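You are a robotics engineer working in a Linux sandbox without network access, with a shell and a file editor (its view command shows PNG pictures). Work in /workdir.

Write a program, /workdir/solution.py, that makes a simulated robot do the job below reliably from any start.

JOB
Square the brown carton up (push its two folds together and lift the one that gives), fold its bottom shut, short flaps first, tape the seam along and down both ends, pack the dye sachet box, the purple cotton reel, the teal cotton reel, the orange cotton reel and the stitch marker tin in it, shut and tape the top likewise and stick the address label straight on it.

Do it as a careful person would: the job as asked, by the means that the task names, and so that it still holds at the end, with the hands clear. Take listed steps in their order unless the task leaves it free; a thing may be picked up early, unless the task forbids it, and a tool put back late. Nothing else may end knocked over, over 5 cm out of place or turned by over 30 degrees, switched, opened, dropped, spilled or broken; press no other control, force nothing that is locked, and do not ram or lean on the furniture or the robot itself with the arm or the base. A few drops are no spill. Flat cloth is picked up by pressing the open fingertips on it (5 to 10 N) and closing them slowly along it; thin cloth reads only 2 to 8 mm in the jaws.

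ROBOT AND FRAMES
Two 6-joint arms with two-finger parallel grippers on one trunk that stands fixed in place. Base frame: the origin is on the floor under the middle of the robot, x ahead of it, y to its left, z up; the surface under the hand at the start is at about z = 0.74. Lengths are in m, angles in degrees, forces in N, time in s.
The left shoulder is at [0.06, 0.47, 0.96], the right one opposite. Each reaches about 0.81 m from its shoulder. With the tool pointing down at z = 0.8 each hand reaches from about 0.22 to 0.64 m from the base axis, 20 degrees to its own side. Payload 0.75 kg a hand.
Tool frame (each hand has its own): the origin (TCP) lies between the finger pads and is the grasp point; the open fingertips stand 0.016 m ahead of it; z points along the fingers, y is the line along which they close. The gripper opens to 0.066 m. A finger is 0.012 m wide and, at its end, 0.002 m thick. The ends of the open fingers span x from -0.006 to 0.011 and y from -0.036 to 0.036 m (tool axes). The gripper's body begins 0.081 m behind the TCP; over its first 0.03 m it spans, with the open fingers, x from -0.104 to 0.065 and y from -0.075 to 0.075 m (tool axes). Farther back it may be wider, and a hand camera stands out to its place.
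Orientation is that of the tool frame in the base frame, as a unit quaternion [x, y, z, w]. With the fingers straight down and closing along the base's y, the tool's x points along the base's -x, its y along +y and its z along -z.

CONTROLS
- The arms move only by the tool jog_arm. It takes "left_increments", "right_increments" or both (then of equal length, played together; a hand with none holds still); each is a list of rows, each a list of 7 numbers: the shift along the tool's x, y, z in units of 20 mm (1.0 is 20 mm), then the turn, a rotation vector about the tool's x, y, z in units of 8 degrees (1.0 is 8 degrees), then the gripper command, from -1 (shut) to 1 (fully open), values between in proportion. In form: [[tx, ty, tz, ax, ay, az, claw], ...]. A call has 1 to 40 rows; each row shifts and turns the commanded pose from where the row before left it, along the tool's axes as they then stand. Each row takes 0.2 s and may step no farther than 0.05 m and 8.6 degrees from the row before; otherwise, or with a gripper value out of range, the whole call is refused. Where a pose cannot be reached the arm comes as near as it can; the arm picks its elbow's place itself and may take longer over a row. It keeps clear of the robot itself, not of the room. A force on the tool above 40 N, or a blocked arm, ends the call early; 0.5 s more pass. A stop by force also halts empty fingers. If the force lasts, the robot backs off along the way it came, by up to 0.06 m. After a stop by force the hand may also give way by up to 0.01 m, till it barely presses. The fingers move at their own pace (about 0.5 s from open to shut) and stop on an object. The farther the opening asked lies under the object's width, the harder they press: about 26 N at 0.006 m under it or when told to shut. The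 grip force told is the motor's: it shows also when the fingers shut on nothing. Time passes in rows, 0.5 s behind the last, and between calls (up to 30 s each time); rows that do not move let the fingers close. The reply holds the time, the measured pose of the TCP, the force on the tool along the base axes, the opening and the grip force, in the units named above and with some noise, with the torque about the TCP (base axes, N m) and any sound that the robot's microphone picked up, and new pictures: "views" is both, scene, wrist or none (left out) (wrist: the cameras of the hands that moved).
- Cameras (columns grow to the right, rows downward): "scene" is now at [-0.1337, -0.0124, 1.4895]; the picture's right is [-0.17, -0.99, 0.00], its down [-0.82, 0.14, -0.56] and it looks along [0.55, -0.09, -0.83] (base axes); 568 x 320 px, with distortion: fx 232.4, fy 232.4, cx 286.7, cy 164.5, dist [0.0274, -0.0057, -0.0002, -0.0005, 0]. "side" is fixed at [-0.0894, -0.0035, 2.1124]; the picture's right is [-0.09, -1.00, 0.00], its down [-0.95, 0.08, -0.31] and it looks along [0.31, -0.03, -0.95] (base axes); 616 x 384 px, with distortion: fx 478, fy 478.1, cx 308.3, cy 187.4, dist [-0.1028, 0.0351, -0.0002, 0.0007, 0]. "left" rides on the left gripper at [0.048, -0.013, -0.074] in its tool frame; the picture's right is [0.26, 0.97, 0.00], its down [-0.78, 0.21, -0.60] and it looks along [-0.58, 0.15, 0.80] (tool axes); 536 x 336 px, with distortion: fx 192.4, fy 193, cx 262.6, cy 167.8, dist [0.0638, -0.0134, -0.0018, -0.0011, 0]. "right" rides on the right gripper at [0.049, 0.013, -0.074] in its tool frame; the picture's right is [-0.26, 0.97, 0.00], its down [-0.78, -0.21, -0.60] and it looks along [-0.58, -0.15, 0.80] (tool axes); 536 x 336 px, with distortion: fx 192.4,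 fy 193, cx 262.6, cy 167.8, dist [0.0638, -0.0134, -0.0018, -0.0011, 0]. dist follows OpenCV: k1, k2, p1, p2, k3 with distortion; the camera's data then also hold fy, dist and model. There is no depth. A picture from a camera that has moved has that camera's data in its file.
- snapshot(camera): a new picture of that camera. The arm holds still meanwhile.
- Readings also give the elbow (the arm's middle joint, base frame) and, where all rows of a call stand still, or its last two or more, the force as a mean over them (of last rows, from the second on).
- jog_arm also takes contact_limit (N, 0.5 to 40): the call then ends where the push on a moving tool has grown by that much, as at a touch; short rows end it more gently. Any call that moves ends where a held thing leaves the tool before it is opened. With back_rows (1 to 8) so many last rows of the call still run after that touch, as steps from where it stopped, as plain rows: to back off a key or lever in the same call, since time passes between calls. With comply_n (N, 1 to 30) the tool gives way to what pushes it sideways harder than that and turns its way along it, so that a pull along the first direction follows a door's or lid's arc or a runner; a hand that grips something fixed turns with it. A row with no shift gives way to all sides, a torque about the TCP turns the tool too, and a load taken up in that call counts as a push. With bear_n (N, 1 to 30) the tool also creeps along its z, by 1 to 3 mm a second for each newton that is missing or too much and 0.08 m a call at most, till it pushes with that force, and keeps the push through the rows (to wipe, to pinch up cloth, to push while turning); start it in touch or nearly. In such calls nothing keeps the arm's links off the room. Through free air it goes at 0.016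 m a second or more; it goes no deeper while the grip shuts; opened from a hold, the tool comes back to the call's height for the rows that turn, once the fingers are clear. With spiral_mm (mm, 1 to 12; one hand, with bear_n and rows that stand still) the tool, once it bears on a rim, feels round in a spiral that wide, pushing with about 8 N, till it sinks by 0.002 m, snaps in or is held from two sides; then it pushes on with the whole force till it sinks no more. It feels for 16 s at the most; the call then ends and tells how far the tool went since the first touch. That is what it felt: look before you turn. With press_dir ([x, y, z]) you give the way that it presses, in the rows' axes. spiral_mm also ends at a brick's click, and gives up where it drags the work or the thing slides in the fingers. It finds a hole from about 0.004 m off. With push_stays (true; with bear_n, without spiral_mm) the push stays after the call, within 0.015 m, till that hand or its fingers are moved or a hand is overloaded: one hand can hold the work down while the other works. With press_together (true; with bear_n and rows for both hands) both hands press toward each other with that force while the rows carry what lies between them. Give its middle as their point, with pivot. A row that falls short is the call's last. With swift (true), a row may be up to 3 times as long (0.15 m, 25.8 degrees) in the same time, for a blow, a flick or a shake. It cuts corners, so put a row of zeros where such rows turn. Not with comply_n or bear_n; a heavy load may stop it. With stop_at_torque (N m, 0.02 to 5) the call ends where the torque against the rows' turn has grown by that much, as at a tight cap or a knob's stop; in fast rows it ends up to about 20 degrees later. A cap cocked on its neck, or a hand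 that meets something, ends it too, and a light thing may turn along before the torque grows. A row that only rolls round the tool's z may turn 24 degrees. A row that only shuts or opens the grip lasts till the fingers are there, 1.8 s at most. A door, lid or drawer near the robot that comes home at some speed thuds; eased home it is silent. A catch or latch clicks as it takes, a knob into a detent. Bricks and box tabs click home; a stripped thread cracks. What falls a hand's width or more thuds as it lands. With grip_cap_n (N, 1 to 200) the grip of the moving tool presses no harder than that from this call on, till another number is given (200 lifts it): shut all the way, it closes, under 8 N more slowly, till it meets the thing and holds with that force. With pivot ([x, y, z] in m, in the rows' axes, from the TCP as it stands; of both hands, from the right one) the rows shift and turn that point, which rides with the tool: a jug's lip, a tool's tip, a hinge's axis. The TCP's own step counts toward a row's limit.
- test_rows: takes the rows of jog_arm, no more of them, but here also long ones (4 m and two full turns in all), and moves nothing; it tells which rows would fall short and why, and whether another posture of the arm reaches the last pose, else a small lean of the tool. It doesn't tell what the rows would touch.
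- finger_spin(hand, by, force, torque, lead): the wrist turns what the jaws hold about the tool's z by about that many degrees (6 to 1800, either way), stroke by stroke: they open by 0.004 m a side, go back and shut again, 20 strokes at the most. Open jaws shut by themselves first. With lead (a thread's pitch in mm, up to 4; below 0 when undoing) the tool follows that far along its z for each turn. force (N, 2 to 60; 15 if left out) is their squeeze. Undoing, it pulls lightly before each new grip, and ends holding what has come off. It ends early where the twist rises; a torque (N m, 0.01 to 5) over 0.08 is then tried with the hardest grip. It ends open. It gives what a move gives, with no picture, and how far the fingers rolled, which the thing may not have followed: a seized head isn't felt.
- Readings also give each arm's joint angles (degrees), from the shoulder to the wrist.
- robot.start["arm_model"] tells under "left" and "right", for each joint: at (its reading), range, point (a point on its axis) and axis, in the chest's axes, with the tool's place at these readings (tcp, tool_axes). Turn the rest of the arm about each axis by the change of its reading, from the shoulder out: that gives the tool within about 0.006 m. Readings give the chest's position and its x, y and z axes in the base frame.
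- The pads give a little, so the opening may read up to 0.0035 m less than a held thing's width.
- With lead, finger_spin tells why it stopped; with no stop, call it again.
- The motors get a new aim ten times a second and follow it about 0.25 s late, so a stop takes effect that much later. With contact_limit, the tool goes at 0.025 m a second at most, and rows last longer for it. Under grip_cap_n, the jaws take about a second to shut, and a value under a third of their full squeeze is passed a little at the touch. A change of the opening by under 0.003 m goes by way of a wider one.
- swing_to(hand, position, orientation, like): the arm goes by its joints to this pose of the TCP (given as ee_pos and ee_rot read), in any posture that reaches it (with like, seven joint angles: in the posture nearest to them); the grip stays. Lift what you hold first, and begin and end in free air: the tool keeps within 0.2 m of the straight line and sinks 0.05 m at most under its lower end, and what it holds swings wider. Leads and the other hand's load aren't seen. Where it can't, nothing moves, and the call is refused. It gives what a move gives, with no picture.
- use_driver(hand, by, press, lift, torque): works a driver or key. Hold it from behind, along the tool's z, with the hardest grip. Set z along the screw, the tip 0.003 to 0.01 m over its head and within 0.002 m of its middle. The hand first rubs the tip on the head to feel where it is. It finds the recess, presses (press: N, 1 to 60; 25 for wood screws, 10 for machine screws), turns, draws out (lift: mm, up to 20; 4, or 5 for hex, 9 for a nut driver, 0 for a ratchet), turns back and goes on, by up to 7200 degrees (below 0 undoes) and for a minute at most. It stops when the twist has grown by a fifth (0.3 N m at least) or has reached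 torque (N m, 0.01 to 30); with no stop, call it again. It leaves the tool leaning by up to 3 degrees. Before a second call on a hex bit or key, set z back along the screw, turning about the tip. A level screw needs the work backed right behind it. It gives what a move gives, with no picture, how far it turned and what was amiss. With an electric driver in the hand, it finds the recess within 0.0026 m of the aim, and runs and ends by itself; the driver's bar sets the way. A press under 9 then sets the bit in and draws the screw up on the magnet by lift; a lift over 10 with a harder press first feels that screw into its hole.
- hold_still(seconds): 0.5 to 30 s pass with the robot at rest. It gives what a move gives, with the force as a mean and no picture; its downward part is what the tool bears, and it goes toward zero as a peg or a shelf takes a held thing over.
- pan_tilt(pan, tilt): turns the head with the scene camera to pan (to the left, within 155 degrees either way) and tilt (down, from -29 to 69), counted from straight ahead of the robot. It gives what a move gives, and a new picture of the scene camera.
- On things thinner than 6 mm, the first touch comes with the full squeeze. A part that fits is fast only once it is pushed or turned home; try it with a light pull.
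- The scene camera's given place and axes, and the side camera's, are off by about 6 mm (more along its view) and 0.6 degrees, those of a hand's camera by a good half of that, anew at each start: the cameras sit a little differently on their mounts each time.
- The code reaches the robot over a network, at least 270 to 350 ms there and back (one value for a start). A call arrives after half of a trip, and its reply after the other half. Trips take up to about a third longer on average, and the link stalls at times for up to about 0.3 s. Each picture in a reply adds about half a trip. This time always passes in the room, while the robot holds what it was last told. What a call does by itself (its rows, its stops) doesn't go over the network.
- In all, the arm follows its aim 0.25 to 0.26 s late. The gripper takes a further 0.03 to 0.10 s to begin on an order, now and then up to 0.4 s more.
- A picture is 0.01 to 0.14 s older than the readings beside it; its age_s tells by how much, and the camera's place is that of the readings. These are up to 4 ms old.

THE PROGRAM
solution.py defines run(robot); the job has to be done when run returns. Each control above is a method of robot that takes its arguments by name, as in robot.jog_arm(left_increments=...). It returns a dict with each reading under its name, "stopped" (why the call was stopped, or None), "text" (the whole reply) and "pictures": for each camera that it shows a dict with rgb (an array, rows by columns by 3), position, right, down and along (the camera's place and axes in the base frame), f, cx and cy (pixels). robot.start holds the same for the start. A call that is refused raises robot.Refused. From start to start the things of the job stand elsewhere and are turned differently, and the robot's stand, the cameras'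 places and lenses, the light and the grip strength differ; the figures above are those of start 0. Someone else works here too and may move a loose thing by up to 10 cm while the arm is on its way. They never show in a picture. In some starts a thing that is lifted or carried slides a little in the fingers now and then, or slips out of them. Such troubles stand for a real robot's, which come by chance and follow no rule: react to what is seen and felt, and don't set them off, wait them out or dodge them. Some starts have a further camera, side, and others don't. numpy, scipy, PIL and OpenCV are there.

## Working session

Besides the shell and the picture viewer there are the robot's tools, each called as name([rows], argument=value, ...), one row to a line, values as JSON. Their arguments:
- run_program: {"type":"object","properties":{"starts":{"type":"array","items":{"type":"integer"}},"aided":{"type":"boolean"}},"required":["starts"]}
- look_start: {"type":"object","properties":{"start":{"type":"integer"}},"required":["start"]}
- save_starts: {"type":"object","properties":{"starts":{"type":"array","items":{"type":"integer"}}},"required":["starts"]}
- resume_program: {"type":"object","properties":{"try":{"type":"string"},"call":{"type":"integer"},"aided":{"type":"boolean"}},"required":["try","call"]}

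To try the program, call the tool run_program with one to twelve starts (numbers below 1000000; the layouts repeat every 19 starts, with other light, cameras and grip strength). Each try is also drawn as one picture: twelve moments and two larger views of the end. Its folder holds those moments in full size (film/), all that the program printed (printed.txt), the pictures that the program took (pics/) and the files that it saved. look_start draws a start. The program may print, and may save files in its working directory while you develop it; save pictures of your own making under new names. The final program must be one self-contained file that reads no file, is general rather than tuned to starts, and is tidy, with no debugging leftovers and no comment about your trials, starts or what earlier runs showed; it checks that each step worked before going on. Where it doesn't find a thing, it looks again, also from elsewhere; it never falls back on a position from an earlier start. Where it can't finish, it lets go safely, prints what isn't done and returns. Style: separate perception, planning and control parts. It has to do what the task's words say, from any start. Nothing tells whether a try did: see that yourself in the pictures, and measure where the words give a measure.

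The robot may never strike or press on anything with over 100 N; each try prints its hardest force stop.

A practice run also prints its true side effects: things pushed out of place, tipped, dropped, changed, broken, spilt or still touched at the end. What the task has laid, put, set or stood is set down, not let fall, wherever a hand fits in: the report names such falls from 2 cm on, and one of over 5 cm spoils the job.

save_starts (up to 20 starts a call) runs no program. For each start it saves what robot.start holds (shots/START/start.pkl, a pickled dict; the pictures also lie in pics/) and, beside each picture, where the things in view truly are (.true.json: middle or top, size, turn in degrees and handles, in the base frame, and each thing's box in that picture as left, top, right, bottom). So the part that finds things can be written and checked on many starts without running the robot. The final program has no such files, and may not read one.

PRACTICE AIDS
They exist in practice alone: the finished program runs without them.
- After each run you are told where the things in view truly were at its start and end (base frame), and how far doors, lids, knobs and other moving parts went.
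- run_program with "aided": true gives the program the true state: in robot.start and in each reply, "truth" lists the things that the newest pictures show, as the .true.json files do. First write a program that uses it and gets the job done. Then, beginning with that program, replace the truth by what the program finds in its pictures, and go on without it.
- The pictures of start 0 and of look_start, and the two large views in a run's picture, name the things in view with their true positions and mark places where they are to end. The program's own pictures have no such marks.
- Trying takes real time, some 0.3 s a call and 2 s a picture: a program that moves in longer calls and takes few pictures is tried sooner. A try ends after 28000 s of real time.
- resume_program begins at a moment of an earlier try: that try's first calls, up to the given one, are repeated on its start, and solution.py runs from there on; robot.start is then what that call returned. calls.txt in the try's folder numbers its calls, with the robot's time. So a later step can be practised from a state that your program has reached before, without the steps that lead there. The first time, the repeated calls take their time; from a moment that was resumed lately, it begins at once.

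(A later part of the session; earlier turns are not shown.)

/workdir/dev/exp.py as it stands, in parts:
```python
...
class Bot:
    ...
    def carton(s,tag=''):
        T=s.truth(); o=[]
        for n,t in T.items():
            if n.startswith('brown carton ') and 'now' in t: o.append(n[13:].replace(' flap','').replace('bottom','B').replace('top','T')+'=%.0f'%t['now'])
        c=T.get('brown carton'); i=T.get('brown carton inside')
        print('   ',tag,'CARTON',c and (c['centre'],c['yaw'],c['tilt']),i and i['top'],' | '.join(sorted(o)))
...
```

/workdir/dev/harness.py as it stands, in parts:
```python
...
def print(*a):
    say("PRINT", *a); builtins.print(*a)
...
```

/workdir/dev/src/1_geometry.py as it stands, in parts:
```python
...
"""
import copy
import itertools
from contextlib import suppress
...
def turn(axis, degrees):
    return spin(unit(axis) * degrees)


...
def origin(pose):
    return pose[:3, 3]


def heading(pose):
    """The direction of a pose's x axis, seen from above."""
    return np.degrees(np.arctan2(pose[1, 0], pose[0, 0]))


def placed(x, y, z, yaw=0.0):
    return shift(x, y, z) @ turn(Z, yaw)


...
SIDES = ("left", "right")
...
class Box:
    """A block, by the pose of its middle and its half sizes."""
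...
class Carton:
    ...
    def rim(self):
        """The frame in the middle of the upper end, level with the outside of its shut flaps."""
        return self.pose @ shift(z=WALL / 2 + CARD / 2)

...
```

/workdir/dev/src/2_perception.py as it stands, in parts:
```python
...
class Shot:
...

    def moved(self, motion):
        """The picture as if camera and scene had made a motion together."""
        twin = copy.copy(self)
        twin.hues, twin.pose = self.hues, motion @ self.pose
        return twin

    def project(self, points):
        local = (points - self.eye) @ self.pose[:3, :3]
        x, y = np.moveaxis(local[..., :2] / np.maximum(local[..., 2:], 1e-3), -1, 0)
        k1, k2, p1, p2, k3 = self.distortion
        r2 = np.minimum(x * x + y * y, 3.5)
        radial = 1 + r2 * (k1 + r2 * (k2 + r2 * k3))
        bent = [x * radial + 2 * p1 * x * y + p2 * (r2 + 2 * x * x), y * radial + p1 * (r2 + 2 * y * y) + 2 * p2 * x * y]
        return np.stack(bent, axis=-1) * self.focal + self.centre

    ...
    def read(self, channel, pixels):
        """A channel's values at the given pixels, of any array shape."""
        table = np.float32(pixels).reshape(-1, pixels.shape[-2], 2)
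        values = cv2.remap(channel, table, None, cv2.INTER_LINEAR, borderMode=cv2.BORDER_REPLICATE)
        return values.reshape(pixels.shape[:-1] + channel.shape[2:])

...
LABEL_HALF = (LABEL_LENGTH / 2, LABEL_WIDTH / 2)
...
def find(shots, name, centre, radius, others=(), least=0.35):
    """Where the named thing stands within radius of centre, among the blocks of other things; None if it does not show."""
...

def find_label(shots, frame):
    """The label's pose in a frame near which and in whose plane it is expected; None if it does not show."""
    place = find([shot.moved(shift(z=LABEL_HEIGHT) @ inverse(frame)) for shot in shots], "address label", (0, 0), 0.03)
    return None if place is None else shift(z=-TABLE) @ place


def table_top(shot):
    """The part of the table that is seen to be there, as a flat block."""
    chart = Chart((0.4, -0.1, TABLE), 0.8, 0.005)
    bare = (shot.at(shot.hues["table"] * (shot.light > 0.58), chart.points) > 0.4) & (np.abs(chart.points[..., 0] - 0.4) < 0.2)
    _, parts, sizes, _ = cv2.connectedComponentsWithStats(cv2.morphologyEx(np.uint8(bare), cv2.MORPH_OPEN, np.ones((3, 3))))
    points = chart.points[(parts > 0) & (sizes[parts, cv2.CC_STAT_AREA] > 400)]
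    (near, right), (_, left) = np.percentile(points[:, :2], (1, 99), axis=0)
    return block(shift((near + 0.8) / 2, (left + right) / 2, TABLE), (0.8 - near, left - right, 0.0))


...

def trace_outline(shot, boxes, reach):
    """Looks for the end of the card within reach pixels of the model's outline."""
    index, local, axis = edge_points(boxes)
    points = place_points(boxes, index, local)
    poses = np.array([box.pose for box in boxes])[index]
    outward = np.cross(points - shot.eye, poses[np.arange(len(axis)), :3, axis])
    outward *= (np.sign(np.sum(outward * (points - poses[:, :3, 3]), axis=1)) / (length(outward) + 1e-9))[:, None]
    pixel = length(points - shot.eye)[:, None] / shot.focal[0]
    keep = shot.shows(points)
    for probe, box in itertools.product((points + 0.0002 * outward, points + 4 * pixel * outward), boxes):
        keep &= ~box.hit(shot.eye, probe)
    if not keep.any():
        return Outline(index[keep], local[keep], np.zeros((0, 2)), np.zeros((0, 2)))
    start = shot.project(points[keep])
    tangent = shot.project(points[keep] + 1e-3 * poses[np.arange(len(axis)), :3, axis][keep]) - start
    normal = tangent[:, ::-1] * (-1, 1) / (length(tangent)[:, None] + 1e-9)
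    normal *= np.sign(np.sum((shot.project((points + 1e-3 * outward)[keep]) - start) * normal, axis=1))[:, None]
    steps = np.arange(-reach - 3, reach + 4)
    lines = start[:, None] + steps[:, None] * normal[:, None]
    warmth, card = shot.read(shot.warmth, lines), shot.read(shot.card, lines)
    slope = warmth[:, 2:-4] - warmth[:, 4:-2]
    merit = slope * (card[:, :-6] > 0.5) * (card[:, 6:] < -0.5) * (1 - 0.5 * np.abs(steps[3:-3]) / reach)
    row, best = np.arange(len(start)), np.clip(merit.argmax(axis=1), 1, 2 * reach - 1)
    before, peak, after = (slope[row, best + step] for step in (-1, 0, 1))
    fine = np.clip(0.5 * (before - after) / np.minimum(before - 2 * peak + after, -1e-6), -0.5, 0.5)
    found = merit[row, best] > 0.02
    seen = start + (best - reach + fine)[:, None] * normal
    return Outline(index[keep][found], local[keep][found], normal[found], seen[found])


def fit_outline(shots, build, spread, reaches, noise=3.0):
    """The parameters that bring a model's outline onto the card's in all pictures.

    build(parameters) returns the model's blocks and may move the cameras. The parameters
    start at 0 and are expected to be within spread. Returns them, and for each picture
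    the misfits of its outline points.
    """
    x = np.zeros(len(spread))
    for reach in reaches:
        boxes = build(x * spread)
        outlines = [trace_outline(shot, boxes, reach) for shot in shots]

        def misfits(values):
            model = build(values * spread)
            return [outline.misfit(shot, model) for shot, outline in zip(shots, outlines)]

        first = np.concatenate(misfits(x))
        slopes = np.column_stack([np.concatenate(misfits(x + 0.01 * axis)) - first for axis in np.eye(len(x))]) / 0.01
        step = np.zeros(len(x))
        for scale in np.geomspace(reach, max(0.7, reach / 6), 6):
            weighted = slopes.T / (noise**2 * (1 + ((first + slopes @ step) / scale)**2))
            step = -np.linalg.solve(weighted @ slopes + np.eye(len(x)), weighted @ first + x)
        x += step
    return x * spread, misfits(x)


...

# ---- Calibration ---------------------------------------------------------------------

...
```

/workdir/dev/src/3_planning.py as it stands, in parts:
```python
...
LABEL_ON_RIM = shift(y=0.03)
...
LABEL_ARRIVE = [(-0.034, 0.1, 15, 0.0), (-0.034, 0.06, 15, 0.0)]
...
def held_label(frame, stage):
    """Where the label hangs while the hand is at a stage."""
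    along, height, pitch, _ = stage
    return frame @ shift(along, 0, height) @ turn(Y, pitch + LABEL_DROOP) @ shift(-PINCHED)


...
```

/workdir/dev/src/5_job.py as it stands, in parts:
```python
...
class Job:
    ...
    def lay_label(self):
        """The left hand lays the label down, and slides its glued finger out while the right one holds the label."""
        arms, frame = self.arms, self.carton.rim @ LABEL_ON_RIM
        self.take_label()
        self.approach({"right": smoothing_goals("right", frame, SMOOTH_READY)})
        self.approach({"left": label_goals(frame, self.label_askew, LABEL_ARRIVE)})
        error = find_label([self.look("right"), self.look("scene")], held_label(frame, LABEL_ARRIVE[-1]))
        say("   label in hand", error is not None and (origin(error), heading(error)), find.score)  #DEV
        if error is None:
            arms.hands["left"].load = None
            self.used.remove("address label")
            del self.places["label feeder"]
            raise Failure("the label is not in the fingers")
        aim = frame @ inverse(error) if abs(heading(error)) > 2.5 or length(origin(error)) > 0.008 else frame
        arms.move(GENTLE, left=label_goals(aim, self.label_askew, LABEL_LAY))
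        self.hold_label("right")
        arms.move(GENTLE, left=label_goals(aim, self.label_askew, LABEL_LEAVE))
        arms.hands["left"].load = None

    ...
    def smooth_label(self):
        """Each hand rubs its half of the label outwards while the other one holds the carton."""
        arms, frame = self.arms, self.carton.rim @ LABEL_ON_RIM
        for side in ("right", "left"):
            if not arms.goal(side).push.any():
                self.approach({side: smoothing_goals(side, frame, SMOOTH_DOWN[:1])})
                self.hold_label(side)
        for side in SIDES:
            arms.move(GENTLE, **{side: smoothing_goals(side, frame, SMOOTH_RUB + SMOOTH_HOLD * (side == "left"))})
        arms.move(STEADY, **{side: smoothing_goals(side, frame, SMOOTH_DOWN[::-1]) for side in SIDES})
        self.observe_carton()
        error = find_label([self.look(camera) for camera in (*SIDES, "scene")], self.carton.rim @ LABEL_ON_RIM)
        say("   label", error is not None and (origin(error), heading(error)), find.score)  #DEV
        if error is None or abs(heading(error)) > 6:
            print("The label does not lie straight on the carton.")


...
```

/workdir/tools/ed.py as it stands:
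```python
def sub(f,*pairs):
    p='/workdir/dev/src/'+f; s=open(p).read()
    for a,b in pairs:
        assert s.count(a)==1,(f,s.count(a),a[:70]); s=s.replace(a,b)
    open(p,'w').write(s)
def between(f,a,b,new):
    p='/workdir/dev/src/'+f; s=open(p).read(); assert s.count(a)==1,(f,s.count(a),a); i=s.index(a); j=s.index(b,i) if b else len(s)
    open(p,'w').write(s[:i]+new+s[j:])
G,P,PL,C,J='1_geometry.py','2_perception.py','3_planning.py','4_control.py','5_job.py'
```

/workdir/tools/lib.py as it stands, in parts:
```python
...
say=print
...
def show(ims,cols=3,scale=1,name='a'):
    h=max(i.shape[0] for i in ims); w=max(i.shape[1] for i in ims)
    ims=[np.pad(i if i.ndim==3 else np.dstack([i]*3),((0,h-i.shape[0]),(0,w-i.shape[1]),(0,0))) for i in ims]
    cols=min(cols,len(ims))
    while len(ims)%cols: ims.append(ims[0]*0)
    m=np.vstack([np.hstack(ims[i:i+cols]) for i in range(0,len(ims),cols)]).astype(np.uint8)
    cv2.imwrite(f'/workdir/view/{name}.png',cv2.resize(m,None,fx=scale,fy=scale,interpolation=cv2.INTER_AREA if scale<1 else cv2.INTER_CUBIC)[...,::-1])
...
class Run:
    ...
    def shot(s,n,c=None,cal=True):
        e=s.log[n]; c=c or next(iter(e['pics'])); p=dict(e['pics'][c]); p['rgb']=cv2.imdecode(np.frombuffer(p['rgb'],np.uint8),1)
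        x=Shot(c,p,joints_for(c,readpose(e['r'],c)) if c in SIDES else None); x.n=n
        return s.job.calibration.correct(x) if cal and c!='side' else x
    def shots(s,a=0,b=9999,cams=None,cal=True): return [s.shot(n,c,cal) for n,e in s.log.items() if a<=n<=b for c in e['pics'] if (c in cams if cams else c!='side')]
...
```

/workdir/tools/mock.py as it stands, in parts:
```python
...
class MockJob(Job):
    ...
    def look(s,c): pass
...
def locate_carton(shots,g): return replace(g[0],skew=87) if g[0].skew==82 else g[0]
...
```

```bash
cd /workdir; python3 - <<'E'
exec(open('tools/ed.py').read())
between(P,"    def moved(self, motion):","    def project","")
between(P,"def find_label(shots, frame):","def table_top","")
sub(G,("import copy\n",""))
sub(P,('''def trace_outline(shot, boxes, reach):
    """Looks for the end of the card within reach pixels of the model's outline."""''','''def trace_outline(shot, boxes, reach, sign):
    """Looks for the end of the card within reach pixels of the model's outline; with sign -1 the card is outside of it."""'''),
("warmth, card = shot.read(shot.warmth, lines), shot.read(shot.card, lines)","warmth, card = sign * shot.read(shot.warmth, lines), sign * shot.read(shot.card, lines)"),
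("def fit_outline(shots, build, spread, reaches, noise=3.0):","def fit_outline(shots, build, spread, reaches, sign=1, noise=3.0):"),
("trace_outline(shot, boxes, reach) for","trace_outline(shot, boxes, reach, sign) for"),
('''# ---- Calibration ----''','''def locate_label(shots, frame, tilting):
    """The label's pose in a frame near which it is expected, in front of card; None if it does not show."""
    def build(values):
        return [Box(frame @ placed(*values[:4]) @ turn(Y, values[4]), np.array([*LABEL_HALF, 1e-4]))]

    values, misfits = fit_outline(shots, build, np.array([0.008, 0.008, tilting / 2000, 8, tilting]), (24, 12, 6, 3), sign=-1)
    close = np.abs(np.concatenate(misfits)) < 2
    say("      label fit", values, [len(m) for m in misfits], close.sum())  #DEV
    return placed(*values[:2], 0, values[3]) if close.sum() > max(10, 0.6 * len(close)) else None


# ---- Calibration ----'''))
sub(J,('''find_label([self.look("right"), self.look("scene")], held_label(frame, LABEL_ARRIVE[-1]))
        say("   label in hand", error is not None and (origin(error), heading(error)), find.score)  #DEV
''','''locate_label([self.look("right"), self.look("scene")], held_label(frame, LABEL_ARRIVE[-1]), 5)
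'''),('''find_label([self.look(camera) for camera in (*SIDES, "scene")], self.carton.rim @ LABEL_ON_RIM)
        say("   label", error is not None and (origin(error), heading(error)), find.score)  #DEV
''','''locate_label([self.look(camera) for camera in (*SIDES, "scene")], self.carton.rim @ LABEL_ON_RIM, 0.5)
'''))
E
cat > /tmp/s.py <<'E'
exec(open('/workdir/tools/lib.py').read())
R=Run('071_start3'); J=R.job; frame=J.carton.rim@LABEL_ON_RIM; H=held_label(frame,LABEL_ARRIVE[-1]); print(origin(H),heading(H))
for ns in ([529],[530],[529,530]):
    e=locate_label([R.shot(n) for n in ns],H,5)
for d in (placed(0,0.01,0,10),placed(-0.005,-0.012,0,-14)): locate_label([R.shot(n) for n in ns],H@d,5)
S=R.shots(544,546); c=locate_carton(S,[J.carton]); print(origin(c.pose),heading(c.pose))
for ss in ([S[0]],[S[1]],[S[2]],S):
    e=locate_label(ss,c.rim@LABEL_ON_RIM,0.5)
S=R.shots(490,505)[-3:]; print([s.n for s in S],locate_label(S,J.carton.rim@LABEL_ON_RIM,0.5))
E
python3 /tmp/s.py; cat tools/mocks.sh; sed -n 1,80p tools/mock.py
```

```text
[ 0.38   -0.1483  0.8825] -33.99566769756994
      label fit [-0.0015  0.001   0.      1.8351 -0.1555] [22] 22
      label fit [-0.0016  0.0002 -0.0003  1.1001 -5.2749] [46] 46
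      label fit [ 0.0003  0.001  -0.0004  2.0903 -4.7452] [22, 46] 68
      label fit [-0.0012 -0.0087 -0.0005 -7.7092 -4.8566] [22, 46] 68
      label fit [ 0.0019  0.0135 -0.0004 15.6565 -4.457 ] [22, 46] 68
      confirm in 0.995 around 0.12 287 0.99
[ 0.4095 -0.2099  0.792 ] -36.732384785583996
      label fit [ 0.0016  0.0018  0.     -0.6413 -0.1444] [90] 90
      label fit [ 0.0005  0.0004  0.     -0.8995 -0.0016] [54] 54
      label fit [-0.      0.0002  0.      0.0533 -0.0547] [71] 71
      label fit [ 0.0009  0.001  -0.     -0.8639 -0.1311] [88, 56, 74] 218
      label fit [0. 0. 0. 0. 0.] [0, 0, 0] 0
[492, 497, 505] None
cd /workdir; timeout 570 python3 tools/mock.py 0 1 2 3 4 5 6 7 8 9 > /tmp/m1.txt 2>&1 &
timeout 570 python3 tools/mock.py 10 11 12 13 14 15 16 17 18 > /tmp/m2.txt 2>&1; wait; cat /tmp/m1.txt /tmp/m2.txt
# mock.py starts... : the job on a kinematic robot with perfect sight; reports unreachable poses and small clearances
exec(open('/workdir/tools/lib.py').read())
import traceback
L=pickle.load(open('/workdir/dev/layouts.pkl','rb'))
notes=[]
def say(*a):
    if 'lack' in str(a[0]) or 'askew' in str(a[0]) or ('pick' in str(a[0]) and (a[3]<1.3 or a[4]=='right')): notes.append(f"[{cur[0]}]"+' '.join(str(x).strip()[:14] for x in a))
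def gun_state(job): pass
def locate_gun(*a): return None
cur=[0]
class MockArms(Arms):
    def __init__(s):
        s.hands={h:Hand(h) for h in SIDES}; s.sounds=[]; s.rows=0; s.worst={}; s.robot=s; s.last={}
        for h,x in s.hands.items(): x.goal=Goal(HOME[h],opening=FULL_OPENING); x.joints=joints_for(h,HOME[h])
    def pose(s,h): return s.goal(h).pose
    def opening(s,h): return s.width if s.target else 0.007
    def touch(s,**g): s.move(GENTLE,**g)
    def _play(s,rows):
        for h,g in rows.items(): check_path(h,[x.pose for x in g],s.hands[h].joints)
        for i in range(max(map(len,rows.values()))):
            s.rows+=1
            for h,g in rows.items():
                x=s.hands[h]; x.goal=g[min(i,len(g)-1)]; x.joints=joints_for(h,x.goal.pose)
            for h in rows:
                x=s.hands[h]; H=hand_points(x.goal.opening); P=arm_points(h,x.joints,H if x.load is None or x.load is not None and x.load.weight<1 else np.vstack([H,x.load.points]))
                o='right' if h=='left' else 'left'
                obs={n[:3]:bulk(n,p) for n,p in s.job.places.items() if n!=s.target}; obs['base']=[BASE_PLATE]; obs['hand']=hand_bulk(s.goal(o).pose)[1:]+[Box(s.goal(o).pose@shift(z=-0.13),np.array([0.03,0.06,0.07]))]
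                for n,b in obs.items():
                    d=clearance(P,b); k=(cur[0],h[0],n)
                    if d<s.worst.get(k,0.007): s.worst[k]=d
                m=joint_margin(x.joints); k=(cur[0],h[0],'q')
                if m/1000<s.worst.get(k,0.001): s.worst[k]=m/1000
class MockJob(Job):
    def __init__(s,d):
        s.arms=MockArms(); s.arms.job=s; s.arms.target=None; s.table=Box(*d['table']); s.carton=lying_carton(d['bed']); s.places=dict(d['places']); s.holds={}; s.packed=[]; s.doubts=[]; s.stations=None; s.gun_grip=HANGING_GRIP
    def survey(s): s.stations=choose_stations(s.carton.bed(),s.places,s.table)
    def look(s,c): pass
    def review(s,x): pass
    def sight(s,name,side): s.arms.target=name; s.arms.width=WIDTHS.get(name,0)-0.0017; return np.eye(4)
    def make_room(s): Job.make_room(s); s.arms.target=None
    def put_back(s,side): s.arms.target=s.holds[side].name; Job.put_back(s,side)
def locate_carton(shots,g): return replace(g[0],skew=87) if g[0].skew==82 else g[0]
def covers(*a): return True
covers.last=''
def taped_shares(*a): return np.ones(3)
for st in map(int,sys.argv[1:]):
    t=time.time(); J=MockJob(L[st]); notes.clear()
    try:
        for k,(n,f) in enumerate(J.steps()): cur[0]=k; J.arms.target=None; J.persist(f,1)
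    except Failure as e: notes.append(f'FAIL {cur[0]} {e} '+str([f'{x.name}:{x.lineno}' for x in traceback.extract_tb(e.__traceback__) if '5_job' in x.filename]))
    print(st,'rows',J.arms.rows,'%.0fs'%(time.time()-t),'; '.join(notes),'|',' '.join(f'{k[0]}{k[1]}:{k[2]}={1000*v:.0f}' for k,v in J.arms.worst.items()),flush=True)
```

```bash
cd /workdir; wc -l dev/src/*.py; cat tools/mock.py; cat tools/mocks.sh
```

```text
   368 dev/src/1_geometry.py
   492 dev/src/2_perception.py
   777 dev/src/3_planning.py
   213 dev/src/4_control.py
   528 dev/src/5_job.py
  2378 total
# mock.py starts... : the job on a kinematic robot with perfect sight; reports unreachable poses and small clearances
exec(open('/workdir/tools/lib.py').read())
import traceback
L=pickle.load(open('/workdir/dev/layouts.pkl','rb'))
notes=[]
def say(*a):
    if 'lack' in str(a[0]) or 'askew' in str(a[0]) or ('pick' in str(a[0]) and (a[3]<1.3 or a[4]=='right')): notes.append(f"[{cur[0]}]"+' '.join(str(x).strip()[:14] for x in a))
def gun_state(job): pass
def locate_gun(*a): return None
cur=[0]
class MockArms(Arms):
    def __init__(s):
        s.hands={h:Hand(h) for h in SIDES}; s.sounds=[]; s.rows=0; s.worst={}; s.robot=s; s.last={}
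        for h,x in s.hands.items(): x.goal=Goal(HOME[h],opening=FULL_OPENING); x.joints=joints_for(h,HOME[h])
    def pose(s,h): return s.goal(h).pose
    def opening(s,h): return s.width if s.target else 0.007
    def touch(s,**g): s.move(GENTLE,**g)
    def _play(s,rows):
        for h,g in rows.items(): check_path(h,[x.pose for x in g],s.hands[h].joints)
        for i in range(max(map(len,rows.values()))):
            s.rows+=1
            for h,g in rows.items():
                x=s.hands[h]; x.goal=g[min(i,len(g)-1)]; x.joints=joints_for(h,x.goal.pose)
            for h in rows:
                x=s.hands[h]; H=hand_points(x.goal.opening); P=arm_points(h,x.joints,H if x.load is None or x.load is not None and x.load.weight<1 else np.vstack([H,x.load.points]))
                o='right' if h=='left' else 'left'
                obs={n[:3]:bulk(n,p) for n,p in s.job.places.items() if n!=s.target}; obs['base']=[BASE_PLATE]; obs['hand']=hand_bulk(s.goal(o).pose)[1:]+[Box(s.goal(o).pose@shift(z=-0.13),np.array([0.03,0.06,0.07]))]
                for n,b in obs.items():
                    d=clearance(P,b); k=(cur[0],h[0],n)
                    if d<s.worst.get(k,0.007): s.worst[k]=d
                m=joint_margin(x.joints); k=(cur[0],h[0],'q')
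                if m/1000<s.worst.get(k,0.001): s.worst[k]=m/1000
class MockJob(Job):
    def __init__(s,d):
        s.arms=MockArms(); s.arms.job=s; s.arms.target=None; s.table=Box(*d['table']); s.carton=lying_carton(d['bed']); s.places=dict(d['places']); s.holds={}; s.packed=[]; s.doubts=[]; s.stations=None; s.gun_grip=HANGING_GRIP
    def survey(s): s.stations=choose_stations(s.carton.bed(),s.places,s.table)
    def look(s,c): pass
    def review(s,x): pass
    def sight(s,name,side): s.arms.target=name; s.arms.width=WIDTHS.get(name,0)-0.0017; return np.eye(4)
    def make_room(s): Job.make_room(s); s.arms.target=None
    def put_back(s,side): s.arms.target=s.holds[side].name; Job.put_back(s,side)
def locate_carton(shots,g): return replace(g[0],skew=87) if g[0].skew==82 else g[0]
def covers(*a): return True
covers.last=''
def taped_shares(*a): return np.ones(3)
for st in map(int,sys.argv[1:]):
    t=time.time(); J=MockJob(L[st]); notes.clear()
    try:
        for k,(n,f) in enumerate(J.steps()): cur[0]=k; J.arms.target=None; J.persist(f,1)
    except Failure as e: notes.append(f'FAIL {cur[0]} {e} '+str([f'{x.name}:{x.lineno}' for x in traceback.extract_tb(e.__traceback__) if '5_job' in x.filename]))
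    print(st,'rows',J.arms.rows,'%.0fs'%(time.time()-t),'; '.join(notes),'|',' '.join(f'{k[0]}{k[1]}:{k[2]}={1000*v:.0f}' for k,v in J.arms.worst.items()),flush=True)
cd /workdir; timeout 570 python3 tools/mock.py 0 1 2 3 4 5 6 7 8 9 > /tmp/m1.txt 2>&1 &
timeout 570 python3 tools/mock.py 10 11 12 13 14 15 16 17 18 > /tmp/m2.txt 2>&1; wait; cat /tmp/m1.txt /tmp/m2.txt
```

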